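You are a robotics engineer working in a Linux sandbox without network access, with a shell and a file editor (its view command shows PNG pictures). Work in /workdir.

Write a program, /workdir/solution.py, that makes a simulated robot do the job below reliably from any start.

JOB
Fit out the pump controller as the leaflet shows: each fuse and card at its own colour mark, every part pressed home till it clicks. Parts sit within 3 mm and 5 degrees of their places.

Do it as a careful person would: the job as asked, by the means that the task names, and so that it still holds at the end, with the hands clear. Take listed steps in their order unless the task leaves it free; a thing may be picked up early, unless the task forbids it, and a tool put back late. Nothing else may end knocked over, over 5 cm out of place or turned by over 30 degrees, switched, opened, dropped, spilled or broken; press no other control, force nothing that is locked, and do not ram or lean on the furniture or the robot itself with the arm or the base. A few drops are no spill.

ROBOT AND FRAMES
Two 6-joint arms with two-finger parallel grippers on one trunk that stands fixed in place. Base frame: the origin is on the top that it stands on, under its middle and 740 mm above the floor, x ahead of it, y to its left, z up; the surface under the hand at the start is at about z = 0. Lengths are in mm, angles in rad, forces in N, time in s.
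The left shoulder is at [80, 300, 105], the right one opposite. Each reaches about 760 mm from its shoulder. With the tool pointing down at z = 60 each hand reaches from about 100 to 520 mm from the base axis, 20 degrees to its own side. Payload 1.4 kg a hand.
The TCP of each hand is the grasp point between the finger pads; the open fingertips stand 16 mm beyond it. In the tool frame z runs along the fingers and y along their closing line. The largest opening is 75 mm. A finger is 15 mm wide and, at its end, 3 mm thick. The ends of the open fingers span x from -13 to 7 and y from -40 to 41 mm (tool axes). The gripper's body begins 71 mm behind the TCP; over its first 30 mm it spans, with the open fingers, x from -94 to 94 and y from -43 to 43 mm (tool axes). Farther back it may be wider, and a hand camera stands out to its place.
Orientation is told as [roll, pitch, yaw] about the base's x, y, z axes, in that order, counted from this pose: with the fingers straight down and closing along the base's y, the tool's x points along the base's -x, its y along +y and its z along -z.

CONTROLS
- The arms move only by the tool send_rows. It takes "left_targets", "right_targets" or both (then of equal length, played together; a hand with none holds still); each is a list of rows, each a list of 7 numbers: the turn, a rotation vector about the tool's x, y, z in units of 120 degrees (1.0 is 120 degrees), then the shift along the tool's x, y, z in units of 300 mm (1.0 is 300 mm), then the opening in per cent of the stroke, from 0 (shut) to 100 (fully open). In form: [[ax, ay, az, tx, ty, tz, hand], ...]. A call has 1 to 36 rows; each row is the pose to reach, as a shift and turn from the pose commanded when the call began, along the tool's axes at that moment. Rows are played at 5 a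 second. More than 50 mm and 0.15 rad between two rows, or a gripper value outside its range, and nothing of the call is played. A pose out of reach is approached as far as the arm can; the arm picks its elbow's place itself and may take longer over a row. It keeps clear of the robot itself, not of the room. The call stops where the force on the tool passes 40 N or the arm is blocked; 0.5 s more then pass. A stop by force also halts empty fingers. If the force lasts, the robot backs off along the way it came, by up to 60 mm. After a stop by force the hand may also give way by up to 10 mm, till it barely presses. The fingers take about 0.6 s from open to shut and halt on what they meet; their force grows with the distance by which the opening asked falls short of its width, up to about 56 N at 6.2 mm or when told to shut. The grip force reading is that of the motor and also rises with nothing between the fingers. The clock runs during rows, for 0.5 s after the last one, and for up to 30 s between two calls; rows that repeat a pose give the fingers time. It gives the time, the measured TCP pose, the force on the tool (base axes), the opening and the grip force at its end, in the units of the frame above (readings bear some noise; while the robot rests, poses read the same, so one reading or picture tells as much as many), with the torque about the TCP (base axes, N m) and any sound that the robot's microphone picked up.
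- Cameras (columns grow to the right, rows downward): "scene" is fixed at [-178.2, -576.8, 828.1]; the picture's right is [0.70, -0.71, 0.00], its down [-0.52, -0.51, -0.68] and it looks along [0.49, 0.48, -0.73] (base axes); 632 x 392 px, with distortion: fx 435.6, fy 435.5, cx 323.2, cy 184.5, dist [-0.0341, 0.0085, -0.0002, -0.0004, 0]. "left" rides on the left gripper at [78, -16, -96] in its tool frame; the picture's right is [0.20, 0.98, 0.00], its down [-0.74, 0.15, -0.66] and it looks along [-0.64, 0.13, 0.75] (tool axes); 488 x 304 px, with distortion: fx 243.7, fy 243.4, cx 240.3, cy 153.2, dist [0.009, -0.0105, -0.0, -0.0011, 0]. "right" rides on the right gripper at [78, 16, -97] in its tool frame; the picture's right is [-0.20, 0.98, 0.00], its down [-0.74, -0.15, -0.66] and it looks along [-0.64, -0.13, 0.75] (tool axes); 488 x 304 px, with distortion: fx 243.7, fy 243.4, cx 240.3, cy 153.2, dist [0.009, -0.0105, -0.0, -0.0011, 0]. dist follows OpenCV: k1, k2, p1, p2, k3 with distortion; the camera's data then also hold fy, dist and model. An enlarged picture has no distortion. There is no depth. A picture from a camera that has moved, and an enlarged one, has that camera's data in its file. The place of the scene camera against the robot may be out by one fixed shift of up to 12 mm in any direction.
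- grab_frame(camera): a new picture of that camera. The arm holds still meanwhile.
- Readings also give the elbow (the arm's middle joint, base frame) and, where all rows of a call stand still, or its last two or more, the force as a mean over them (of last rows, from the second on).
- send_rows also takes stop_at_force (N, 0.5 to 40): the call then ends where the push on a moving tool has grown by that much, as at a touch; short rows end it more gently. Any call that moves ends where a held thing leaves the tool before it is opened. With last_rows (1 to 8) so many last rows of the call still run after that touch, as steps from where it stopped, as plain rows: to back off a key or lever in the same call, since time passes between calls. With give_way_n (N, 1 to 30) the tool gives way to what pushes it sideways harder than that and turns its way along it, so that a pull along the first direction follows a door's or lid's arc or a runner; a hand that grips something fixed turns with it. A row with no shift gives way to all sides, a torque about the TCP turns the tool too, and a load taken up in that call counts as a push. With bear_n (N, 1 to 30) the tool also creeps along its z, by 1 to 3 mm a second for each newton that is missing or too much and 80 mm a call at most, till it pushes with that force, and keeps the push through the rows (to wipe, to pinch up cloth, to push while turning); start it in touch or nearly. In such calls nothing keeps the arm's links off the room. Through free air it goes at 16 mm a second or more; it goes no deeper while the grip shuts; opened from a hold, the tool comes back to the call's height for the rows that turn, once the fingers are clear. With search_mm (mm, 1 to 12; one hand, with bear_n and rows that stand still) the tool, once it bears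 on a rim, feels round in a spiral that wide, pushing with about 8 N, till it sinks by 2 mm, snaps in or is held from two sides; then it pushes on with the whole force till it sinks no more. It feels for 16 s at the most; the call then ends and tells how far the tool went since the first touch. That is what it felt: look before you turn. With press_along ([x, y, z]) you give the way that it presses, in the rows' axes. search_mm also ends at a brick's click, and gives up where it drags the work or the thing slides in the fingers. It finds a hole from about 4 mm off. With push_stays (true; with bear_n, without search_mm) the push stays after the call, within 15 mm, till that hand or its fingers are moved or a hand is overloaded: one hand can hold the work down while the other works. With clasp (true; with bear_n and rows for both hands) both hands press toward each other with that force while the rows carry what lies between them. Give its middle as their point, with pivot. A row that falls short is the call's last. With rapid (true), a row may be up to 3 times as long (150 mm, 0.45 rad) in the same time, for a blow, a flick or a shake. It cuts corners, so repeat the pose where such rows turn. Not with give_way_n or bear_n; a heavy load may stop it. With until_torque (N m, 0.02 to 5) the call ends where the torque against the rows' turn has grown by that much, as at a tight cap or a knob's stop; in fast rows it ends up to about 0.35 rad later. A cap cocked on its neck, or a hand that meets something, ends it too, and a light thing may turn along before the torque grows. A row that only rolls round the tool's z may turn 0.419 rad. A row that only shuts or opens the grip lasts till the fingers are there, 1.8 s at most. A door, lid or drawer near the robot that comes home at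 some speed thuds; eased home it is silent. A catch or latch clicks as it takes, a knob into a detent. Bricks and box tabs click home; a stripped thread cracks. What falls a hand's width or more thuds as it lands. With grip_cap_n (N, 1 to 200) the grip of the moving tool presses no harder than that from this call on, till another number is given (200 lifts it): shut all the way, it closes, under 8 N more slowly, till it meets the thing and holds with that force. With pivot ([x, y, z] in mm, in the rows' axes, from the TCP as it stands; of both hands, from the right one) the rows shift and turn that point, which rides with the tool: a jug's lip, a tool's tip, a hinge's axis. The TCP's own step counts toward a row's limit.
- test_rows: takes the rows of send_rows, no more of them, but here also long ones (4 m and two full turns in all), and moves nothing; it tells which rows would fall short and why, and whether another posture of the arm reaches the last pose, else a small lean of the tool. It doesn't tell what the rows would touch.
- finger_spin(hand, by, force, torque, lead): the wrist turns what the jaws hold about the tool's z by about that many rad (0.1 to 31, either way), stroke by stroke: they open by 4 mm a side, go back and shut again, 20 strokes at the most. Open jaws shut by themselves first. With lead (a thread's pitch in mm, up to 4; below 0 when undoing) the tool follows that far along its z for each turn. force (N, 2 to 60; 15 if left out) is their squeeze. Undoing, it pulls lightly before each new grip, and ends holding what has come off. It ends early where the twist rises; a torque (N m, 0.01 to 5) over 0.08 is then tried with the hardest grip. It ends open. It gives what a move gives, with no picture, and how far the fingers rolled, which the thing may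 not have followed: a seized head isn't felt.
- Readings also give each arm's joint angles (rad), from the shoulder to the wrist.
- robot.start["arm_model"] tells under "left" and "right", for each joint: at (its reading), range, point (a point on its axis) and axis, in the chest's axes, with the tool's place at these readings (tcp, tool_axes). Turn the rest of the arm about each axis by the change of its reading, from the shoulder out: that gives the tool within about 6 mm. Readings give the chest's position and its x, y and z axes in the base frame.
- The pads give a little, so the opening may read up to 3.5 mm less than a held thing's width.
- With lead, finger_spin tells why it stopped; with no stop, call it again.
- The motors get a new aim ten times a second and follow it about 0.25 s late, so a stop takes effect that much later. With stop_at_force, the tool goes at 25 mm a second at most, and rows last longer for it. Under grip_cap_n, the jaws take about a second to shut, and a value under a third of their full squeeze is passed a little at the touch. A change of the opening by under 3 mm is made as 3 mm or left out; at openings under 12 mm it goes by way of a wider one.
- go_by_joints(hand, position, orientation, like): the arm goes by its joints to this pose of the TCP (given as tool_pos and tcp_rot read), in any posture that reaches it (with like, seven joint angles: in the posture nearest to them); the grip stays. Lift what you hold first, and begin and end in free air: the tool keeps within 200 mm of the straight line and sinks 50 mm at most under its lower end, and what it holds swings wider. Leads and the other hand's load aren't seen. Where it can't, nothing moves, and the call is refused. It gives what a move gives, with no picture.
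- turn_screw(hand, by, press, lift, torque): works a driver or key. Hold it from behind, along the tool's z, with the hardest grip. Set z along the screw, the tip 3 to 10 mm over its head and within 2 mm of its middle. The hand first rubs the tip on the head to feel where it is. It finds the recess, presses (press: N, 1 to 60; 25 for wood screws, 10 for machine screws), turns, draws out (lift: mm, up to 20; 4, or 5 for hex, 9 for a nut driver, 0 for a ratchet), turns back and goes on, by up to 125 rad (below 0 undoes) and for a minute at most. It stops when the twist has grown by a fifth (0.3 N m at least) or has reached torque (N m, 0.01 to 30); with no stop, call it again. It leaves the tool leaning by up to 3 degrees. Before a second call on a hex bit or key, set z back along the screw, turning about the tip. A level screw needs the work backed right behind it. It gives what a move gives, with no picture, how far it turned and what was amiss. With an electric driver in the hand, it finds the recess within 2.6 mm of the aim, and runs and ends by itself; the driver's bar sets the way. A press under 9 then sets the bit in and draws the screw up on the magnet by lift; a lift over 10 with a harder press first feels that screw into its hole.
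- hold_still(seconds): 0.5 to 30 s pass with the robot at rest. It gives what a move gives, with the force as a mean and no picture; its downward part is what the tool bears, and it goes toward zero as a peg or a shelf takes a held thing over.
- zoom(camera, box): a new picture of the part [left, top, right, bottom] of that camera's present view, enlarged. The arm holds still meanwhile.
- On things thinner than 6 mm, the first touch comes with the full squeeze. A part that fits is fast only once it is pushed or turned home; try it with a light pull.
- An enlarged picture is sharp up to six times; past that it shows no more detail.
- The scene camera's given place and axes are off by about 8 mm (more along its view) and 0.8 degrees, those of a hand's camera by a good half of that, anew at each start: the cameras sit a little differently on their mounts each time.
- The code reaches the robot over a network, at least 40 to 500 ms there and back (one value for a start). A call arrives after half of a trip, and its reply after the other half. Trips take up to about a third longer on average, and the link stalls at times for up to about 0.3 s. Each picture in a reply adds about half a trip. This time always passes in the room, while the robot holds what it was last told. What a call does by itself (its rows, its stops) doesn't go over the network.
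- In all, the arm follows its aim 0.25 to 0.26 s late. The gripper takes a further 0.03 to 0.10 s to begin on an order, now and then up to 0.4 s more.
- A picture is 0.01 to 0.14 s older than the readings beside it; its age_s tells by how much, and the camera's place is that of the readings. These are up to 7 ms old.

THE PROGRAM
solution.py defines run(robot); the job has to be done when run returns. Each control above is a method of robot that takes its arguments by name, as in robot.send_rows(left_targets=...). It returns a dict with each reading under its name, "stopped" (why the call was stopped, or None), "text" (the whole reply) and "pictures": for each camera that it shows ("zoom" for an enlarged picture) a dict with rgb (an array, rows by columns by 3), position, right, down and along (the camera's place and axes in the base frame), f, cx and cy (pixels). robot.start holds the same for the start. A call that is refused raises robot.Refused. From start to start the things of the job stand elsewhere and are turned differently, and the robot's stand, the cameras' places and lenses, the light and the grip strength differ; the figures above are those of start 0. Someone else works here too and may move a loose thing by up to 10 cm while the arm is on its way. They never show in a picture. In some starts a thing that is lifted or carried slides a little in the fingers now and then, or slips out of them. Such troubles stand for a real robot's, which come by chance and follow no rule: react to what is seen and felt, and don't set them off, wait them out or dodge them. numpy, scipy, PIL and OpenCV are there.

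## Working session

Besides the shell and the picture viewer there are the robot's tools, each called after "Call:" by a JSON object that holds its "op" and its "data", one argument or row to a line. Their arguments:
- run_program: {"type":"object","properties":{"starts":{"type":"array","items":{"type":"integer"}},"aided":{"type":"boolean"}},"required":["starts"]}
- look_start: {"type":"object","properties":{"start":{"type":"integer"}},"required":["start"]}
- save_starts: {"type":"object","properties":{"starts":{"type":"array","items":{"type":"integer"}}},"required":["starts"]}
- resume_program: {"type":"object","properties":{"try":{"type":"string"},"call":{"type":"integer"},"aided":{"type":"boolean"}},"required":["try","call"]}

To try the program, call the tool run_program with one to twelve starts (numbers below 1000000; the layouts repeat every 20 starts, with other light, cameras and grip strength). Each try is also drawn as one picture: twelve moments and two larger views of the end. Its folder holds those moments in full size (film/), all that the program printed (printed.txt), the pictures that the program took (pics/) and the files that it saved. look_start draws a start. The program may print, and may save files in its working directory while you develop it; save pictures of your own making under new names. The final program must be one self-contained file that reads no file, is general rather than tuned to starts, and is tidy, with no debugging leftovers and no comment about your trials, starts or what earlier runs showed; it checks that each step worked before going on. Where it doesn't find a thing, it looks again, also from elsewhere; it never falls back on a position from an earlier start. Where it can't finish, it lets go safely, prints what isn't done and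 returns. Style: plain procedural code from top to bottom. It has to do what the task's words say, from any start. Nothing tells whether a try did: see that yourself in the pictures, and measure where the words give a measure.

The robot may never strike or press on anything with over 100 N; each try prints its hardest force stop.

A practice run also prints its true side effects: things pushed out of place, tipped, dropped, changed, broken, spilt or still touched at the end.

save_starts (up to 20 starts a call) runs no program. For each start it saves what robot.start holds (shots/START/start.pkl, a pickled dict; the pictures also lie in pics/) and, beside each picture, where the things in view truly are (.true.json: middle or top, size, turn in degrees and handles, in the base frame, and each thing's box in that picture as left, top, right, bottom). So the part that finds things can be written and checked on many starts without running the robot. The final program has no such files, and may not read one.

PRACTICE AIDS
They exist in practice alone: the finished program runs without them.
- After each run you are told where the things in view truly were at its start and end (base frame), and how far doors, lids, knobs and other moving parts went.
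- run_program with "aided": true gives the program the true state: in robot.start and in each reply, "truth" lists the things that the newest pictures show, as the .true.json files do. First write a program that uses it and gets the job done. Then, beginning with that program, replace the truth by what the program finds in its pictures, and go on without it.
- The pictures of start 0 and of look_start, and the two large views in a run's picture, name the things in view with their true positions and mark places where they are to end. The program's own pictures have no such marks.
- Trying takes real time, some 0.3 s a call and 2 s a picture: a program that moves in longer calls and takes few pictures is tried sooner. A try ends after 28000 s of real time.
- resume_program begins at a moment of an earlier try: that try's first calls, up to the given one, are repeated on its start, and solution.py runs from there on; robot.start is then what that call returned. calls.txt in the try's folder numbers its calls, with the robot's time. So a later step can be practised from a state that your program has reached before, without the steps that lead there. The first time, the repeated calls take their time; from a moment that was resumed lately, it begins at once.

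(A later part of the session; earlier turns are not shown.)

```bash
cd /workdir && cat dev/n.sh; awk '$2>=303 && $2<=386' runs/024_start54/notes.txt | grep -v "aimed\|stage" | cut -c6-130 | sed 's/  */ /g' | head -64
```

```text
#!/bin/bash
# n.sh run [from] [to]: compact notes
awk -v a=${2:-0} -v b=${3:-99999} '$2+0>=a && $2+0<=b && $1 ~ /^[0-9]+$/' /workdir/runs/$1/notes.txt | grep -v " fix .* True\|spotted\| land \|HEARD snap" | cut -c6- | sed 's/  */ /g; s/\[ /[/g; s/ \]/]/g' | cut -c1-${4:-150}
 304.9 p58 fix right True 0.66 467 4.64 [ 0. 0.01 -0.06] [-0.41 -0.94 -0.32]
 304.9 p59 in hand 0.48 0.28 305 [-0.33 0.01 -0.02 -0.39 -0.32 0.38] 0.00
 309.0 p60 fix right True 0.65 480 2.37 [ 0.02 0.02 -0.05] [-0.1 -0.02 -0.06]
 311.7 p60 land 0.70 [ 0.2 -1.06 0.21] 1.09
 311.7 p61 fix right True 0.65 430 2.05 [-0.01 -0. 0.11] [-0.07 0.57 0.1 ]
 311.7 p61 land 0 [ 0.27 -1.64 0.11] 1.69
 314.1 p61 land 0.70 [ 0.08 -0.92 -0.09] 0.93
 314.1 p62 fix right True 0.65 435 2.01 [-0. -0.01 0.13] [-0.16 0.83 -0.11]
 314.1 p62 land 0 [ 0.24 -1.75 0.02] 1.80
 316.4 p62 land 0.70 [-0.45 -1.38 0.02] 1.47
 318.3 p62 land 0.70 [ 0.01 0.03 -0.01] 0.07
 318.3 p63 fix right True 0.64 437 2.01 [ 0.01 -0.01 -0.14] [ 0.33 -0.76 -0.01]
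 318.3 p63 land 0 [-0.34 0.78 -0. ] 0.86
 320.7 p63 land 0.70 [ 0.88 1.11 -0.03] 1.44
 320.7 p64 fix right True 0.63 438 2.03 [-0.01 -0.01 0.05] [-0.05 -0.1 0.02]
 320.7 p64 land 0 [ 0.92 1.2 -0.05] 1.53
 323.0 p64 land 0.70 [ 0.19 -0.03 -0.17] 0.19
 323.0 p65 fix right True 0.64 436 2.01 [ 0.01 -0.01 -0.02] [-0.02 -0.08 -0.07]
 323.0 p65 land 0 [ 0.2 0.04 -0.1 ] 0.21
 337.3 p65 PUSH converter 0 False 6.64 [-0.31 -0.63 0.57 -0.32 0.82 6.64] (0, 0)
 338.6 p66 in hand 0.47 0.08 300 [-0.04 -0.07 -0.4 -0.66 -0.44 0.79] 0.00
 342.4 p67 fix right True 0.65 476 2.11 [-0.02 0. 0.15] [-0.22 0.67 0.16]
 345.3 p67 land 0.70 [ 0.33 -0.78 0.95] 0.91
 345.3 p68 fix right True 0.63 433 2.03 [-0. 0.02 -0.13] [ 0.15 -0.5 -0.03]
 345.3 p68 land 0 [ 0.17 -0.29 0.98] 0.37
 359.5 p68 PUSH converter 1 False 6.32 [-0.33 -0.22 0.35 -0.62 -0.02 6.32] (0, 0)
 362.2 p69 in hand 0.47 0.17 305 [-0. -0.04 -0.41 -0.19 -0.46 0.25] 0.00
 366.0 p70 fix right True 0.65 479 2.14 [0.04 0.01 0.08] [-0.26 0.22 0.03]
 368.8 p70 land 0.70 [ 0.77 0.63 -0.74] 1.02
 368.8 p71 fix right True 0.63 438 2.06 [-0.01 -0. -0.06] [ 0.11 -0.27 -0.08]
 368.8 p71 land 0 [ 0.64 0.9 -0.66] 1.15
 371.1 p71 land 0.70 [-0.74 -0.35 -0.8 ] 0.82
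 371.1 p72 fix right True 0.64 427 2.03 [-0.03 -0.03 -0.1 ] [ 0.23 -0.45 -0.14]
 371.1 p72 land 0 [-0.99 0.1 -0.66] 1.02
 373.4 p72 land 0.70 [ 0.75 -0.43 -0.49] 0.87
 373.4 p73 fix right True 0.66 427 2.03 [-0.02 0.04 -0. ] [-0.01 -0.07 0.13]
 373.4 p73 land 0 [ 0.77 -0.36 -0.63] 0.85
 375.8 p73 land 0.70 [-0.29 -0.47 -0.56] 0.56
 375.8 p74 fix right True 0.64 427 2.02 [0.04 0. 0.02] [0.02 0.25 0. ]
 375.8 p74 land 0 [-0.32 -0.73 -0.56] 0.80
 378.1 p74 land 0.70 [-0.48 0.17 -0.52] 0.58
 378.1 p75 fix right True 0.64 419 2.03 [ 0.02 -0.02 0.22] [-0.18 1.19 0.02]
 378.1 p75 land 0 [-0.3 -1.03 -0.55] 1.17
 380.4 p75 land 0.70 [ 0.39 -0.59 1.06] 0.75
 380.4 p76 fix right True 0.65 425 2.04 [0.02 0.02 0. ] [-0.22 0.03 0.06]
 380.4 p76 land 0 [ 0.61 -0.64 0.99] 0.93
 382.9 p76 land 0.70 [-0.66 -0.68 -0.54] 0.96
 382.9 p77 fix right True 0.65 421 2.03 [-0.03 0.01 -0.02] [-0.03 -0.18 0.07]
 382.9 p77 land 0 [-0.63 -0.49 -0.61] 0.81
```

```bash
cd /workdir && ls && wc -l src/*.py && cat build.py && cat dev/hooks.py && cat dev/part.py dev/sub.py
```

```text
build.py
dev
pics
runs
shots
solution.py
src
start0
v
    63 src/a_geom.py
    88 src/b_kit.py
   274 src/c_vision.py
    75 src/d_parts.py
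   277 src/e_find.py
   148 src/f_arm.py
   196 src/g_space.py
   115 src/h_move.py
   325 src/i_look.py
   101 src/j_grasp.py
   185 src/k_survey.py
   207 src/l_plan.py
   268 src/m_work.py
   185 src/n_seat.py
    78 src/z_main.py
  2585 total
import sys,glob,re
main=sys.argv[1] if len(sys.argv)>1 else None
files=sorted(f for f in glob.glob('/workdir/src/*.py') )
s='\n\n'.join(open(f).read() for f in files)
if main=='final':
    s=re.sub(r'(?m)^ *(note|snap)\(.*\n','',s)
else:
    s='import os\nos.environ["OPENBLAS_NUM_THREADS"]=os.environ["OMP_NUM_THREADS"]="1"\n'+s
    for m in sys.argv[1:]: s+='\n\n'+open(m).read()
    s+=open('/workdir/dev/hooks.py').read()
open('/workdir/solution.py','w').write(s); compile(s,'solution.py','exec'); print(len(s.splitlines()),'lines')


# ---- development hooks
import pickle, time, sys, os, traceback, resource
np.set_printoptions(precision=2, suppress=True, linewidth=200)
_LOG = dict(calls=0, t=0.0, file=None, pics=0, truth={}, wall=time.time())


def note(*items):
    if _LOG["file"] is None:
        _LOG["file"] = open("notes.txt", "w") if "/runs/" in os.getcwd() or os.environ.get("NOTEFILE") or not os.getcwd().startswith("/workdir/dev") else sys.stdout
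    print("%4d %6.1f p%d" % (_LOG["calls"], _LOG["t"], _LOG["pics"]), *["%.2f" % x if isinstance(x, (float, np.floating)) else x for x in items], file=_LOG["file"], flush=True)


class Logged:
    def __init__(self, robot):
        self.robot, self.start, self.Refused = robot, robot.start, robot.Refused
        self.file = open("log.pk", "wb")
        pickle.dump(robot.start, self.file)

    def __getattr__(self, name):
        def call(**k):
            if _LOG["t"] > _LOG.get("limit", 4500):
                raise TimeoutError("dev limit")
            r = getattr(self.robot, name)(**k)
            _LOG["calls"] += 1
            _LOG["t"] = r.get("time_s", _LOG["t"])
            _LOG["pics"] += name == "zoom"
            for t in r.get("truth", []):
                _LOG["truth"][t["name"], tuple(t["centre"])] = t
            pickle.dump((name, k, {a: b for a, b in r.items() if a != "pictures"}), self.file)
            self.file.flush()
            if r.get("stopped") and "stop_at_force" not in k:
                note("STOPPED", r["stopped"][:110])
            if r.get("heard"):
                note("HEARD", r["heard"])
            for key in r:
                if "leant" in key or "out of reach" in key:
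                    note("WARN", key)
            return r
        return call


def keep(name, thing):
    pickle.dump(thing, open(name + ".pk", "wb"))


def slim(view):
    out = {k: v for k, v in view.items() if k in ("rgb", "f", "c", "camera", "up", "fixed", "riders")}
    out["gain"] = view["image"].mean((0, 1)) / (view["rgb"].mean((0, 1)) / 255)
    out["robot"] = [({k: m[k] for k in ("lo", "hi", "colour")}, T) for m, T in view["robot"]]
    out["n"] = _LOG["pics"]
    return out


def snap(tag, view, model, T):
    local = inverse(view["camera"]) @ T
    im = view["rgb"].copy()
    for u, v in outline(view, staged(dict(model, riders=view["riders"]), local, placed(view["things"], view["camera"])), 0, 5)["pixels"]:
        cv2.circle(im, (int(u + .5), int(v + .5)), 1, (255, 255, 0), -1)
    os.makedirs("snaps", exist_ok=True)
    cv2.imwrite("snaps/%03d_%s.jpg" % (_LOG["pics"], tag), im[..., ::-1])
    with open("views.pk", "ab") as f:
        out = slim(view); out["rgb"] = cv2.imencode(".png", out["rgb"])[1]
        pickle.dump((tag, next(k for k in MODELS if MODELS[k] is model), T, out, [(next(k for k in MODELS if MODELS[k] is m), P) for m, P in view["things"] if "kind" in m]), f)


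_run = run


def run(robot):
    try:
        _run(Logged(robot))
    except TimeoutError:
        note("time limit")
    except Exception:
        note(traceback.format_exc())
        print(traceback.format_exc()[-600:])
    note("cpu", time.process_time(), "wall", time.time() - _LOG["wall"], "MB", resource.getrusage(resource.RUSAGE_SELF).ru_maxrss / 1024)

def fit_parts(job):
    start = int(os.getcwd().split("start")[-1]); _LOG["limit"] = LIMIT
    keep("lay", [p["T"] for p in job["parts"]]); keep("arms", job["arms"])
    for word in SUBSETS[start].split(","):
        group = [p for p in job["parts"] if word in p["name"] and not p["home"] and not p["tries"]]
        part = min(group, key=lambda p: 0 if p["T"] is None else -apply(p["T"], p["model"]["middle"])[2])
        while not part["home"] and part["tries"] < 5:
            try_part(job, part)
LIMIT = 640
SUBSETS = {80: "wireless,green fuse,converter,plug", 81: "red fuse,converter,yellow fuse,plug", 82: "processor,cooler,converter,wireless", 84: "green fuse,plug,wireless,converter",
           86: "green fuse,processor,cooler,converter", 88: "wireless,green fuse,plug,plug", 85: "wireless,red fuse,plug", 89: "processor,cooler,green fuse,wireless"}
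```

```bash
cd /workdir && cat src/d_parts.py && cat src/n_seat.py
```

```text
# ---------------------------------------------------------------- the parts, as boxes
# A part's frame has its origin where it meets the top of its socket, and the kit's axes once it is fitted.

CHIP = 0, -1.6, 22, 38


def pins(kind, colour, length, top=0):
    return [block(colour, x, y, long_x - 0.65, long_y - 0.65, -length, top)[0] for x, y, long_x, long_y in HOLES[kind]]


def part_rows(kind, own):
    if kind == "fuse":
        return block(own, 0, 0, 4.3, 18.2, 0, 9.4) + block(own, 0, 0, 5.05, 19, 9.4, 11.9) + pins(kind, "metal", 7.1)
    if kind == "plug":
        rows = block("green", 0, 0, 6.35, 18.8, -7.9, 0) + block("green", -1.9, 0, 13.9, 20.3, 0, 12.5) + block("green", -1.2, 0, 12.5, 20.3, 12.5, 15)
        for y in np.arange(-1.5, 2) * 5.08:
            rows += paint("pit", -1.1, y, 3.2, 3.2, 15) + block("pit", -8.86, y, 0.03, 3.4, 4.8, 8.2)
        return rows
    if kind == "relay":
        return (block("grey", 0, 0, 25.5, 25.5, 0, 3) + block("black", 0, 0, 25.3, 25.3, 3, 25.9) + pins(kind, "metal", 10.9)
                + paint("print", 0.5, 0, 19, 19, 25.9) + paint("orange", -11, 0, 1.9, 16.8, 25.9))
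    if kind == "card":
        return block("card", 0, 0, 1.6, 64, 0, 26.9) + block(own, 0, 0, 10.9, 63.6, 26.9, 35.8) + pins(kind, "gold", 7.8)
    if kind == "converter":
        return (block("metal", 0, 0, 24.8, 31.8, 0.4, 12) + block("label", 0, 0, 22.9, 29.9, 12, 12.9)
                + paint("blue", 0, 12.9, 21, 2.8, 12.9) + pins(kind, "gold", 7, 0.4))
    if kind == "wireless":
        return block("purple", 0, 0, 34, 25, 2, 3.7) + block("metal", -3.05, 0, 19.8, 14.8, 3.7, 8.9) + pins(kind, "gold", 7, 4.7)
    if kind == "processor":
        rows = block("card", 0, 0, 34, 55.8, 2, 3.7) + block("black", *CHIP, 3.7, 10.9) + block("metal", 0, 24.2, 7.2, 7.7, 3.7, 6.2)
        for _, y, long_x, long_y in HOLES["cooler"]:
            rows += paint("hole", 0, CHIP[1] + y, long_x, long_y, 10.9)
        return rows + paint("metal", *CHIP[:2], 17.2, 17.2, 10.9) + pins(kind, "gold", 7, 4.7)
    fins = [block("brass", 0, y, 21.9, 1.55, 2.85, 14.8)[0] for y in np.linspace(-18.25, 18.25, 9)]
    return block("brass", 0, 0, 21.9, 38, 0, 2.85) + fins + pins(kind, "black", 6)


def skin(model, step):
    """Points all over a model's boxes."""
    points = []
    for low, high in zip(model["lo"][model["hard"]], model["hi"][model["hard"]]):
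        ticks = [np.linspace(a, b, int(np.ceil((b - a) / step)) + 1) if b - a > 1.3 else [(a + b) / 2] for a, b in zip(low, high)]
        grid = np.stack(np.meshgrid(*ticks), -1).reshape(-1, 3)
        points.append(grid[(np.minimum(grid - low, high - grid) < 0.7).any(1)])
    return np.concatenate(points)


def part_model(name):
    """Twins are the turns that leave a part as it is; mistakes are those that a picture may confuse with it."""
    kind = name.split()[-1]
    model = solid(part_rows(kind, name.split()[0]))
    middle, half = model["middle"], pose(turn(np.pi * EZ))
    mistakes = {"relay": [pose(turn(k * np.pi / 2 * EZ)) for k in (1, 2, 3)], "fuse": [about(middle, np.pi * EY)],
                "cooler": [about(middle, np.pi * EY)], "plug": [about(middle, np.pi * axis) for axis in (EX, EZ)]}
    return dict(model, kind=kind, skin=skin(model, 5), twins=[np.eye(4), half][:1 + (kind in ("fuse", "cooler"))],
                mistakes=mistakes.get(kind, [about(middle, np.pi * EZ)]))


ORDER = (["wireless", "converter", "processor", "cooler"] + [colour + " fuse" for colour in FUSE_COLOURS]
         + ["plug"] * 4 + ["relay"] * 4 + [colour + " card" for colour in CARD_COLOURS])
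MODELS = {name: part_model(name) for name in ORDER}
KIT = solid(kit_rows())
ON_BOARD = (np.abs(KIT["ends"][..., :2]) < BOARD_SIZE / 2).all((1, 2))
BOARD = dict(KIT, ends=KIT["ends"][ON_BOARD], owner=KIT["owner"][ON_BOARD])
GROUND = {key: KIT[key][KIT["hard"]] for key in ("lo", "hi")}


def seats(name):
    """Where a part may be fitted; the cooler goes on the processor."""
    kind = MODELS[name]["kind"]
    if kind == "cooler":
        return [seats("processor")[0] @ shift(0, CHIP[1], 10.9)]
    places = [shift(top) for each, top, _ in SOCKETS if each == kind]
    marks = {"fuse": FUSE_COLOURS, "card": CARD_COLOURS}.get(kind)
    return [places[marks.index(name.split()[0])]] if marks else places
# ---------------------------------------------------------------- pressing home

STIFFNESS, FLEX = np.array([80, 80, 80, 10, 10, 10]), 0.05
PUSHES = 0, 4, 9, 14, 19, 25, 31
ASIDES = (0, 0), (0, 0), (1.1, 0), (-1.1, 0), (0, 1.1), (0, -1.1)


def pin_tips(model):
    """The outermost tips of a part's pins, in its own frame."""
    pins = model["lo"][:, 2] < -1
    low, high = model["lo"][pins].min(0), model["hi"][pins].max(0)
    return np.array([(x, y, low[2]) for x in (low[0], high[0]) for y in (low[1], high[1])])


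def call_watcher(job, arm, seat):
    """Bring the other arm to where its camera sees the held part's pins from the side. True if it is there."""
    watcher, part = other_arm(job, arm), arm["part"]
    model, T, tool = part["model"], part_pose(job, part), tool_pose(arm)
    things = [(KIT, np.eye(4)), (hand_mask(round(arm["width"]), 1.0), tool), (LINK_MASKS[3], tool), (LINK_MASKS[4], tool)] + other_parts(job, part)
    own = unit((T[:3, 3] - apply(tool, arm["mount"][:3, 3])) * (1, 1, 0))
    cost = 3 * (SIGHT_LINES @ own) ** 2 - 1.5 * SIGHT_LINES[:, 2] - 7 * shown_shares(things, model, T, model["skin"])
    ways = np.array([arm["q"], posture(arm, shift(0, 0, 45) @ tool), posture(arm, shift(0, 0, -25) @ tool)])
    tried = 0
    for _, q, way in viewpoints(job, T[:3, 3], {watcher["name"]: cost})[:60]:
        hidden = np.linalg.norm(balls(arm, arm["q"])[:12] - T[:3, 3] + way * np.arange(60, 201, 20)[:, None, None], axis=2) < BALL_RADII[:12] + 10
        if tried < 3 and not hidden.any() and path_gap(arm, dict(watcher, q=q, width=0, opening=0), ways).min() > min(8, path_gap(arm, dict(watcher, q=tucked(0)), ways).min() - 0.1):
            tried += 1
            if travel(job, watcher, q, 0):
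                note("watcher", way, way @ own)
                return True
    return False


def watch(job, arm, seat):
    """Mend the held part's pose by the other hand's picture of it and its socket."""
    part = arm["part"]
    model, T = part["model"], part_pose(job, part)
    view = photograph(job, other_arm(job, arm), T[:3, 3], span_of(model) + 30, [part])
    fit = track(view, model, T, arm["hand_doubt"] + doubt_of(0.4, 0.6))
    snap("watch", view, model, fit["seen"])
    note("watched", view["fixed"], fit["support"], fit["colour"], fit["count"], departure(T, fit["T"], pin_tips(model).mean(0)) / ([DEG] * 3 + [1] * 3))
    if view["fixed"] and outlined(fit):
        arm["in_hand"] = inverse(tool_pose(arm)) @ fit["T"]


def land(job, arm, target):
    """Bring the held part down to a pose from just above, again and again till a picture shows its pins closely enough there."""
    tips = pin_tips(arm["part"]["model"])
    for count in range(10):
        now = tool_pose(arm) @ arm["in_hand"]
        step = departure(now, target, tips.mean(0))
        aim = nudge(now, step * (1 if count == 0 or np.linalg.norm(step[3:]) > 2 else 0.65), tips.mean(0)) @ inverse(arm["in_hand"])
        path = [tool_pose(arm) @ pose(place=tool_pose(arm)[2, :3] * max(0, 5 + step[5]))] + [shift(0, 0, height) @ aim for height in (6, 5, 3, 1.3, 0)]
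        if send(job, arm, inverse(forward(arm["q"])) @ forward(np.array([posture(arm, T) for T in path])))["stopped"] or arm["part"] is None:
            return False
        for slack in (0.7, 0):
            if not slack:
                glance(job, arm, target[:3, 3], 110)
            miss = apply(tool_pose(arm) @ arm["in_hand"], tips) - apply(target, tips)
            note("land", slack, miss.mean(0), np.linalg.norm(miss[:, :2], axis=1).max())
            if np.linalg.norm(miss[:, :2], axis=1).max() > 0.55 + 0.06 * count + slack or miss[:, 2].mean() > 1.8 + slack:
                break
        else:
            break
    return True


def press(job, arm, point, level, rim):
    """Press a point of the tool straight down to a level, harder and harder till the part at hand clicks, and take the load off.

    Each joint's aim is set beyond it by what it yields under the force, so that the tool neither tilts nor drifts. It gives up
    early if the point stays over the rim's height. Returns how high over the level the point is left."""
    joints, axes, T = linkage(arm["q"])
    yields = np.cross(axes, joints - apply(T, point))[:, 2] / 1000 / STIFFNESS
    start, aim, part = tool_pose(arm), arm["q"], job["at_hand"]
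    first = apply(start, point)[2] - level

    def height(force):
        return apply(tool_pose(arm, arm["q"] - FLEX * force * yields), point)[2] - level

    def aim_at(goal):
        nonlocal aim
        aims = np.linspace(aim, goal, max(5, int(np.abs(goal - aim).max() / 0.015)))
        reply, aim = send(job, arm, inverse(forward(aim)) @ forward(np.r_[aims[1:], aims[-1:]])), goal
        note("aimed", reply.get(arm["name"] + "_contact_force"), np.kron(np.eye(2), start[:3, :3]) @ departure(start, tool_pose(arm), point) / ([DEG] * 3 + [1] * 3))
        return not reply["stopped"]

    low = first
    for force in PUSHES:
        ahead = posture(arm, shift(0, 0, max(low - 4, -1) - first) @ start)
        going = aim_at(ahead + force * yields)
        low = height(force)
        note("stage", force, low)
        if not going or part["latched"] or force > 15 and low > rim:
            break
    if going and aim_at(ahead + (force + 3 * bool(part["latched"])) * yields) and aim_at(ahead + 3 * yields):
        aim_at(arm["q"])
    else:
        send(job, arm, [shift(-start[2, :3] * depth) for depth in (2, 4, 6, 8, 10)], stop_at_force=2)
    return height(0)


def seat_error(job, arm, part, seat):
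    """A part's departure from its seat as a hand's camera shows it, or None if it does not show there."""
    model = part["model"]
    view = photograph(job, arm, apply(seat, model["middle"]), span_of(model) + 30, [part])
    fit = follow_part(view, model, seat @ shift(0, 0, 0.5), np.diag(np.square([2 * DEG, 2 * DEG, DEG, 0.4, 0.4, 2])), doubt_of(4, 3))
    note("seated?", part["name"], fit["support"], fit["colour"], departure(seat, fit["T"], np.zeros(3)) / ([DEG] * 3 + [1] * 3))
    return departure(seat, fit["T"], np.zeros(3)) if made_out(fit) else None


def insert(job, part, step):
    """Press the held part into its socket and let go of it. False if it is still held, or lost."""
    arm, seat, model = step["arm"], step["seat"], part["model"]
    length = -model["lo"][:, 2].min()
    if not travel(job, arm, posture(arm, shift(0, 0, length + 18) @ seat @ inverse(arm["in_hand"]))):
        note("no way to the seat")
        return False
    glance(job, arm, seat[:3, 3], 130)
    for attempt, aside in enumerate(ASIDES):
        planned = arm["in_hand"]
        if not look_in_hand(job, arm, 1) or gap(planned, arm["in_hand"])[1] > 12:
            return False
        for above in (12, 5):
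            glide(job, arm, shift(0, 0, length + above) @ seat @ inverse(arm["in_hand"]))
        glance(job, arm, seat[:3, 3], 110)
        if arm["part"] is part and call_watcher(job, arm, seat) and arm["part"] is part:
            watch(job, arm, seat)
        if arm["part"] is None or not land(job, arm, shift(*aside, length - 0.3) @ seat):
            return False
        park(job, other_arm(job, arm))
        part["latched"] = False
        height = press(job, arm, arm["in_hand"][:3, 3], seat[2, 3], length - 2)
        if not part["latched"] and height < length - 3:
            height = press(job, arm, arm["in_hand"][:3, 3], seat[2, 3], length - 2)
        note("PUSH", part["name"], attempt, part["latched"], height, departure(seat, tool_pose(arm) @ arm["in_hand"], np.zeros(3)) / ([DEG] * 3 + [1] * 3), aside)
        if arm["part"] is None:
            return False
        if part["latched"] or height < length - 3 and look_in_hand(job, arm, 2) and stands_in(model, part_pose(job, part), seat):
            let_go(job, arm, LET_GO_BY)
            error = seat_error(job, arm, part, seat)
            part["home"] = part["latched"] and error is not None and error[5] < 2.6
            part["T"] = seat if part["home"] or error is None else nudge(seat, error, np.zeros(3))
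            return True
        for _ in range(3):
            height = (tool_pose(arm) @ arm["in_hand"])[2, 3] - seat[2, 3]
            if height < length + 4:
                rise(job, arm, length + 9 - height)
    return False


def stands_in(model, T, seat):
    """Whether a part with this pose has its pins in a socket."""
    errors = [departure(seat @ twin, T, np.zeros(3)) for twin in model["twins"]]
    return any(np.linalg.norm(error[:3]) < 9 * DEG and np.linalg.norm(error[3:5]) < 2 and error[5] < -model["lo"][:, 2].min() - 1.5 for error in errors)


def press_top(job, part, seat):
    """Press a part that stands in its socket home with the shut fingertips."""
    top = apply(seat, part["model"]["hi"][:, 2].max() * EZ)
    leans = [(0, 0)] + [(lean, way) for lean in (15, 28) for way in range(0, 360, 45)]
    tools = np.array([pose(turn(lean * DEG * turn(way * DEG * EZ) @ EX) @ turn(yaw * DEG * EZ) @ DOWN, top) @ shift(-1.5, 0, -16)
                      for lean, way in leans for yaw in range(0, 360, 30)])
    room = elbow_room(surroundings(job, part, top), shift(0, 0, -1) @ tools, np.zeros(len(tools)), np.zeros(len(tools)))
    costs = {name: reach_costs(arm, tools, shift(0, 0, 30) @ tools, 0) + 20 * (1 + tools[:, 2, 2]) + ROOM_COST[room] for name, arm in job["arms"].items()}
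    arm = job["arms"][min(costs, key=lambda name: costs[name].min())]
    tool = tools[costs[arm["name"]].argmin()]
    park(job, other_arm(job, arm))
    if not np.isfinite(costs[arm["name"]].min()) or not travel(job, arm, posture(arm, shift(0, 0, 30) @ tool), 0):
        return
    glance(job, arm, top, 130)
    for above in (14, 8, 4, 2):
        glide(job, arm, shift(0, 0, above + max(part["T"][2, 3] - seat[2, 3], 0)) @ tool)
    point = apply(inverse(tool), top)
    was_latched, part["latched"] = part["latched"], None
    press(job, arm, point, top[2], np.inf)
    height = apply(tool_pose(arm), point) - top
    rise(job, arm, 50)
    error = seat_error(job, arm, part, seat)
    note("pressed top", part["latched"], height)
    if part["latched"] is None:
        part["latched"] = was_latched
    down = part["tries"] > 3 and height[2] < 1.5 and np.linalg.norm(height[:2]) < 5
    part["home"] = error is not None and (part["latched"] and error[5] < 2.6 or down and error[5] < 1.5)
    part["T"] = seat if part["home"] or error is None else nudge(seat, error, np.zeros(3))
```

```bash
cd /workdir && cat dev/ed.py && cat src/m_work.py src/z_main.py
```

```text
def sub(f,a,b,n=1):
    s=open('/workdir/src/'+f).read(); assert s.count(a)>=1,(f,a); open('/workdir/src/'+f,'w').write(s.replace(a,b,n))
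def swap(f,name,new):
    import re
    s=open('/workdir/src/'+f).read(); m=re.search(r'(?ms)^def '+name+r'\(.*?(?=^\S|\Z)',s); assert m,name
    open('/workdir/src/'+f,'w').write(s[:m.start()]+new.strip('\n')+('\n\n\n' if m.end()<len(s) and new.strip() else '\n' if new.strip() else '')+s[m.end():])
# ---------------------------------------------------------------- taking up, handing over and putting down

def span_of(model):
    return np.linalg.norm(model["size"]) * 1.05 + 8


def doubt_of(angle, distance):
    return np.linalg.inv(information(angle, distance))


def follow_part(view, model, T, doubt, wider):
    """Track a part; if that fails or it has gone far, try with more doubt."""
    fit = track(view, model, T, doubt)
    step = departure(T, fit["seen"], model["middle"])
    if fit["support"] < 0.38 or fit["colour"] < 0.8 or step @ np.linalg.solve(doubt, step) > 9:
        second = track(view, model, T, wider)
        if second["score"] > fit["score"] - 0.03 * abs(fit["score"]):
            fit = second
    snap("track", view, model, fit["seen"])
    return fit


def made_out(fit):
    return fit["count"] > 10 and (fit["support"] > 0.42 and fit["colour"] > -1.2 or fit["support"] > 0.22 and fit["colour"] > 0.2)


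def outlined(fit):
    """For a part that is known to be in a hand, where the light may spoil its colours, a good outline will do."""
    return made_out(fit) or fit["count"] > 10 and fit["support"] > 0.48


def clamped(arm):
    """The held part's pose in the tool's frame, laid flat between the pads."""
    T, axis, contact = arm["in_hand"], arm["closing"], arm["contact"]
    T = about(apply(T, contact), np.cross(T[:3, axis] * np.sign(T[1, axis]), EY)) @ T
    return shift(0, -apply(T, contact)[1], 0) @ T


def grip(job, arm, part, T, step):
    """Shut the fingers on a part that has this pose; if they catch on something wider, once more a little less deep.

    False, with the fingers open again, if the width tells of a miss."""
    opening = arm["opening"]
    for last in (False, True):
        tool = tool_pose(arm)
        set_fingers(job, arm, 0)
        note("shut", arm["width"], step["width"])
        excess = arm["width"] + 0.8 - step["width"]
        if arm["width"] > 0.3 and abs(excess) < 1.7:
            arm.update(part=part, in_hand=inverse(tool) @ T, closing=np.abs(step["T"][:3, 1]).argmax(), contact=step["contact"], held_width=arm["width"])
            arm["in_hand"] = clamped(arm)
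            return True
        set_fingers(job, arm, opening)
        if last or excess < 0 or not creep(job, arm, T @ step["T"] @ shift(0, 0, -1.3), (7,)):
            return False


def look_in_hand(job, arm, slack):
    """Measure how a part sits in the hand, where it may have slid by about so many mm. False if it is gone or cannot be made out."""
    part = arm["part"]
    if part is None:
        return False
    model, arm["in_hand"] = part["model"], clamped(arm)
    T, to_part = part_pose(job, part), np.kron(np.eye(2), arm["in_hand"][:3, :3].T)
    view = photograph(job, arm, apply(T, model["middle"]), span_of(model) + 2 * slack, [part], fix=False)
    doubts = [to_part @ np.diag(np.square([1.2 * DEG, 3.5 * mm * DEG, 1.2 * DEG, mm, 0.5, mm])) @ to_part.T for mm in (slack, 4)]
    fit = follow_part(view, model, T, *doubts)
    note("in hand", fit["support"], fit["colour"], fit["count"], to_part.T @ departure(T, fit["T"], model["middle"]) / ([DEG] * 3 + [1] * 3), arm["width"] - arm["held_width"])
    arm.update(in_hand=inverse(tool_pose(arm)) @ fit["T"], hand_doubt=fit["doubt"])
    return (outlined(fit) or fit["count"] <= 10) and abs(arm["width"] - arm["held_width"]) < 2.5


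def blame(part, task, step):
    part["failures"].append((task, step["arm"]["name"], step["T"]))


def work_loose(job, arm):
    """Rock a held part that sticks, pulling a little harder each time. False, with the fingers open, if it stays."""
    low, up = tool_pose(arm)[2, 3], tool_pose(arm)[2, :3]
    for _ in range(8):
        send(job, arm, [pose(turn(angle * DEG * EX), 6 * up) for angle in (4, 8, 8, 0, -8, -8, 0, 8, 8, 0, -8, -8, 0)])
        note("rocked", tool_pose(arm)[2, 3] - low)
        if arm["part"] is None or tool_pose(arm)[2, 3] > low + 20:
            return True
    let_go(job, arm, 12)
    return False


def pick(job, part, step):
    """Take a part up. A last look from just above tells whether it still lies as it did."""
    arm, model = step["arm"], part["model"]
    park(job, other_arm(job, arm))
    if not travel(job, arm, posture(arm, part["T"] @ step["T"] @ shift(0, 0, -STAND_OFF)), step["width"] + 6 + step["room"]):
        note("no way to pick")
        blame(part, "pick", step)
        return False
    before = part["T"]
    view = photograph(job, arm, part["place"], span_of(model) + 35, [part])
    fit = follow_part(view, model, before, doubt_of(2, 1.2 if view["fixed"] else 2.5), doubt_of(7, 4))
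    note("before pick", fit["support"], fit["colour"], departure(before, fit["T"], model["middle"]) / ([DEG] * 3 + [1] * 3))
    if not made_out(fit) or fit["colour"] < -0.35:
        part["doubts"] += 1
        if part["doubts"] > 1:
            blame(part, "pick", step)
        return False
    settle(part, fit["T"], view["camera"][:3, 3])
    goal = part["T"] @ step["T"]
    distance, angle = gap(before, part["T"], model["middle"])
    if distance > 6 or angle > 10:
        return False
    tips = apply(goal, hand_points(step["width"])[HAND_SKIN[:, 2] > 10])
    clearance = (tips[:, 2] - ground(tips)).min()
    goal = shift(0, 0, -0.6 - min(clearance, 0) if -3 < clearance < 1.5 else 0) @ goal
    note("pick", arm["name"], step["room"], clearance, goal[:3, 2], goal[:3, 3])
    held = creep(job, arm, goal, (26, 14, 6)) and grip(job, arm, part, part["T"], step)
    if not rise(job, arm, 40) and held:
        held = work_loose(job, arm)
    if not held:
        blame(part, "pick", step)
    return held


def hand_over(job, part, giving, taking):
    """Pass a part to the other hand. False if the giver still has it, or nobody."""
    giver, taker, model = giving["arm"], taking["arm"], part["model"]
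    planned = giver["in_hand"]
    if not (travel(job, giver, posture(giver, taking["meeting"] @ inverse(planned))) and look_in_hand(job, giver, 1)):
        return False
    if max(np.divide(gap(inverse(planned), inverse(giver["in_hand"]), TIP), (2.2, 6))) > 1:
        return False
    goal = part_pose(job, part) @ taking["T"]
    if not travel(job, taker, posture(taker, goal @ shift(0, 0, -STAND_OFF - 22)), taking["width"] + OPEN_BY) or giver["part"] is None:
        note("no way to take")
        blame(part, "take", taking)
        return False
    T, held = part_pose(job, part), False
    glide(job, taker, T @ taking["T"] @ shift(0, 0, -STAND_OFF))
    view = photograph(job, taker, apply(T, model["middle"]), span_of(model) + 18, [part], fix=False)
    fit = follow_part(view, model, T, giver["hand_doubt"] + doubt_of(1.2, 2), doubt_of(4, 4.5))
    note("to take", fit["support"], fit["colour"], fit["count"], np.kron(np.eye(2), T[:3, :3]) @ departure(T, fit["T"], model["middle"]) / ([DEG] * 3 + [1] * 3))
    if outlined(fit):
        giver_was = tool_pose(giver)
        if creep(job, taker, fit["T"] @ taking["T"], (26, 14, 6)) and giver["part"] is part:
            note("giver pushed", *gap(giver_was, tool_pose(giver), TIP))
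            held = grip(job, taker, part, tool_pose(giver) @ inverse(giver_was) @ fit["T"], taking)
    leaver = giver if held else taker
    if held:
        giver["part"] = None
        set_fingers(job, giver, giver["held_width"] + 0.8 + OPEN_BY)
    else:
        blame(part, "take", taking)
    glide(job, leaver, tool_pose(leaver) @ shift(0, 0, -STAND_OFF - 22), pace=0.2)
    park(job, leaver)
    return held


def put_down(job, arm):
    """Lay the held part on a free place, on one of its faces if the hand allows."""
    part, spots = arm["part"], bench_spots() * (1, 1, 0)
    model, size = part["model"], np.linalg.norm(part["model"]["size"]) / 2
    raised_boxes = some(GROUND, GROUND["hi"][:, 2] > MAT_TOP + 1)
    free = box_gap(spots[:, None] + 10 * EZ, raised_boxes["lo"], raised_boxes["hi"]).min(1)
    for other, T in other_parts(job, part):
        free = np.minimum(free, np.linalg.norm(spots[:, None, :2] - apply(T, other["skin"])[:, :2], axis=2).min(1))
    rim = np.abs(box_gap(spots + 4 * EZ, GROUND["lo"][0] - 1e3 * EZ, GROUND["hi"][0] + 1e3 * EZ))
    out = np.linalg.norm(spots - arm["base"][:3, 3], axis=1)
    cost = 3 * np.exp(np.minimum((size + 5 - np.minimum(free, rim + 12)) / 10, 9)) + np.abs(out - 310) / 60 + np.abs(spots[:, 1]) / 400
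    cost += 1.5 * (ground(spots) < 1) + 3 * np.exp((-225 - spots[:, 0]) / 30)
    turns = [facing(side * axis).T for axis in np.eye(3) for side in (1, -1)] + [DOWN @ arm["in_hand"][:3, :3]]
    options = []
    for spot, (k, R), yaw in itertools.product(np.argsort(cost)[:8], enumerate(turns), range(0, 360, 30)):
        T = pose(turn(yaw * DEG * EZ) @ R, spots[spot]) @ shift(-model["middle"])
        tool = T @ inverse(arm["in_hand"])
        floor, lowest = ground(spots[spot:spot + 1])[0], lowest_point(arm, tool)
        drop = apply(T, model["skin"])[:, 2].min() - lowest
        if tool[2, 2] < -0.6:
            options.append((cost[spot] + drop / 3 + 2 * (1 + tool[2, 2]) + (k == 6), shift(0, 0, floor - lowest + 0.5) @ tool))
    tools = np.array([tool for _, tool in options])
    costs = np.array([cost for cost, _ in options]) + solo_costs(job, arm, tools, shift(0, 0, 35) @ tools, arm["width"] + 12)
    for i in np.argsort(costs)[:15:3]:
        if arm["part"] is part and np.isfinite(costs[i]) and travel(job, arm, posture(arm, shift(0, 0, 25) @ tools[i])):
            glance(job, arm)
            glide(job, arm, shift(0, 0, 8) @ tools[i])
            glide(job, arm, tools[i])
            let_go(job, arm, 12)
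            note("put down", part["name"], part["place"], i)
            return True
    return arm["part"] is None


def let_go(job, arm, by):
    part = arm["part"]
    if part is not None:
        T = part_pose(job, part)
        part.update(T=T, place=apply(T, part["model"]["middle"]))
        arm["part"] = None
    set_fingers(job, arm, arm["held_width"] + 0.8 + by)
    rise(job, arm, 45)


def awkwardness(job, place):
    """How hard it is to take up a part at a place: near an arm's foot, far from both, or at the bench's edge."""
    local = apply(inverse(job["stand"]), place)
    out = min(np.linalg.norm((local - arm["foot"][:3, 3])[:2]) for arm in job["arms"].values())
    return 14 * np.exp((80 - out) / 28) + np.exp((out - 520) / 30) + np.exp((80 - local[0]) / 15)


def shoves(job, part):
    """Ways to push a lying part with the shut fingers to where it is easier to take: tool poses, moves and costs.

    The hand may lean sideways, or over the part like a rake."""
    middle, points = part["place"], apply(part["T"], part["model"]["skin"])
    heights = surroundings(job, part, middle)

    def crowding(move, radii):
        i, j = np.clip(points[:, :2] + move[:2] - heights["corner"] + 0.5, 0, 2 * RELIEF_SPAN).astype(int).T
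        return np.mean([heights["layers"][radius, i, j] > points[:, 2] + 1 for radius in radii])

    tools, moves, costs = [], [], []
    for angle, lean, rake, side in itertools.product(range(0, 360, 15), (0, 20, -20), (0, 20, 34), (0, 180)):
        way = turn(angle * DEG * EZ) @ EX
        faced = points[np.abs((points - middle) @ np.cross(EZ, way)) < 7 + rake / 6]
        overhang = np.maximum(faced[:, 2] - points[:, 2].min() - 1.5, 0) * np.tan(1.2 * rake * DEG)
        tip = (middle + way * (((faced - middle) @ way - overhang).min() - 6)) * (1, 1, 0)
        tip[2] = max(ground(tip + way * np.arange(0, 12.0, 2)[:, None]).max() + 1.2, points[:, 2].min() + 1) + 0.1 * abs(lean) + 0.03 * rake
        if tip[2] > faced[:, 2].max() - 1.8:
            continue
        axes = turn(rake * DEG * np.cross(EZ, way)) @ turn(lean * DEG * way) @ turn((angle + 90 + side) * DEG * EZ) @ DOWN
        askew = 1 - np.abs(way @ part["T"][:3, :3]).max()
        for length in (8, 14, 21, 30):
            worse = awkwardness(job, middle + way * length) - awkwardness(job, middle)
            if worse > 0.3 or max(crowding(way * length, [0]), crowding(way * length / 2, [0])) > crowding(0 * way, [0]) + 0.01:
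                break
            tools.append(pose(axes, tip) @ shift(-1.5, 0, -16))
            moves.append(way * (length + 4))
            costs.append(20 * crowding(way * length, range(2, 15, 3)) + worse + (length + abs(lean) + rake) / 40 + 2 * askew)
    tools, moves, shut = np.reshape(tools, (-1, 4, 4)), np.reshape(moves, (-1, 3)), np.zeros(len(tools))
    room = np.full(len(tools), 5)
    for share in (0, 0.35, 0.7, 1):
        ends = tools.copy()
        ends[:, :3, 3] += share * moves
        room = np.minimum(room, elbow_room(heights, ends, shut, shut))
    costs = costs + ROOM_COST[room] + job["chance"].uniform(0, 0.4, len(tools))
    return tools, moves, {name: costs + solo_costs(job, arm, tools, tools @ shift(0, 0, -STAND_OFF), 0) + reach_costs(arm, ends, ends, 0)
                          for name, arm in job["arms"].items()}


def shove(job, part):
    """Push a lying part away from whatever leaves no room for the hand. False if there is no way to."""
    tools, moves, costs = shoves(job, part)
    arm = job["arms"][min(costs, key=lambda name: costs[name].min(initial=np.inf))]
    if not np.isfinite(costs[arm["name"]]).any():
        return False
    tool, move = tools[costs[arm["name"]].argmin()], moves[costs[arm["name"]].argmin()]
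    note("shove", part["name"], arm["name"], costs[arm["name"]].min(), move, tool[:3, 2])
    park(job, other_arm(job, arm))
    if not travel(job, arm, posture(arm, tool @ shift(0, 0, -STAND_OFF)), 0):
        return False
    glance(job, arm, part["place"], 110)
    if creep(job, arm, tool, (26, 14, 6)):
        start = tool_pose(arm)
        path = np.array([posture(arm, shift(move * share) @ start) for share in np.linspace(0, 1, 9)[1:]])
        send(job, arm, inverse(forward(arm["q"])) @ forward(path), stop_at_force=8)
        gone = (tool_pose(arm) - start)[:3, 3] @ unit(move)
        part["T"] = shift(unit(move) * max(gone - 3, 0)) @ part["T"]
        note("shoved", gone)
    rise(job, arm, 40)
    return True
# ---------------------------------------------------------------- the job

TRIES = 10


def free_seats(job, part):
    taken = [other["T"][:3, 3] for other in job["parts"] if other["home"] and other["name"] == part["name"]]
    return [seat for seat in seats(part["name"]) if all(np.linalg.norm(seat[:3, 3] - place) > 5 for place in taken)]


def carry_home(job, part, seat):
    """Bring a held part to its seat, through as many hands as it takes. If that fails, it is laid down."""
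    for _ in range(12):
        arm = holder_of(job, part)
        plan = arm and look_in_hand(job, arm, 1.5) and (make_plan(job, part, seat) or make_plan(job, part, seat))
        if not plan:
            break
        if len(plan) > 1:
            hand_over(job, part, plan[0], plan[1])
        elif insert(job, part, plan[0]):
            return
        else:
            blame(part, "seat", plan[0])
            park(job, other_arm(job, arm))
            break
    if holder_of(job, part):
        put_down(job, holder_of(job, part))


def try_part(job, part):
    """One try at fitting a part, from wherever it lies now."""
    job["at_hand"] = part
    part["tries"] += 1
    note("TRY", part["name"], part["tries"])
    if not holder_of(job, part) and not find_part(job, part):
        part["tries"] += 2
        return
    free = free_seats(job, part)
    if not holder_of(job, part) and not any(stands_in(part["model"], part["T"], seat) for seat in free):
        plan = make_plan(job, part, free[0]) or make_plan(job, part, free[0])
        step = plan[0] if plan else any_pick(job, part)
        stuck = step is None or (step["room"] < 1 or step["cost"] > 6.5) and part["tries"] % 2 or part["tries"] % 5 == 0
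        if stuck and shove(job, part) or not (step and pick(job, part, step)):
            return
    if holder_of(job, part):
        carry_home(job, part, free[0])
    for seat in free:
        if not part["home"] and not holder_of(job, part) and part["T"] is not None and stands_in(part["model"], part["T"], seat):
            press_top(job, part, seat)
    note("RESULT", part["name"], part["home"])


def fit_parts(job):
    """Go through the leaflet's steps. Within a step, what lies on top goes first and what gave trouble goes last."""
    def rank(part):
        return part["tries"], 0 if part["T"] is None else -apply(part["T"], part["model"]["middle"])[2]

    for kind in dict.fromkeys(MODELS[name]["kind"] for name in ORDER):
        if kind == "cooler" and not job["parts"][ORDER.index("processor")]["home"]:
            continue
        while waiting := [part for part in job["parts"] if part["model"]["kind"] == kind and not part["home"] and part["tries"] < TRIES]:
            try_part(job, min(waiting, key=rank))


def run(robot):
    job = new_job(robot)
    if not calibrate(job):
        print("Not done: the controller was not found; nothing was touched.")
        return
    spots = bench_spots()
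    spot_parts(job, sweep(job, spots[(np.abs(spots[:, :2]) > (70, 130)).any(1)], 2))
    fit_parts(job)
    for arm in job["arms"].values():
        if arm["part"] is not None:
            put_down(job, arm)
        park(job, arm)
    left = [part["name"] for part in job["parts"] if not part["home"]]
    print("Not fitted: " + ", ".join(left) if left else "All parts are fitted.")
```

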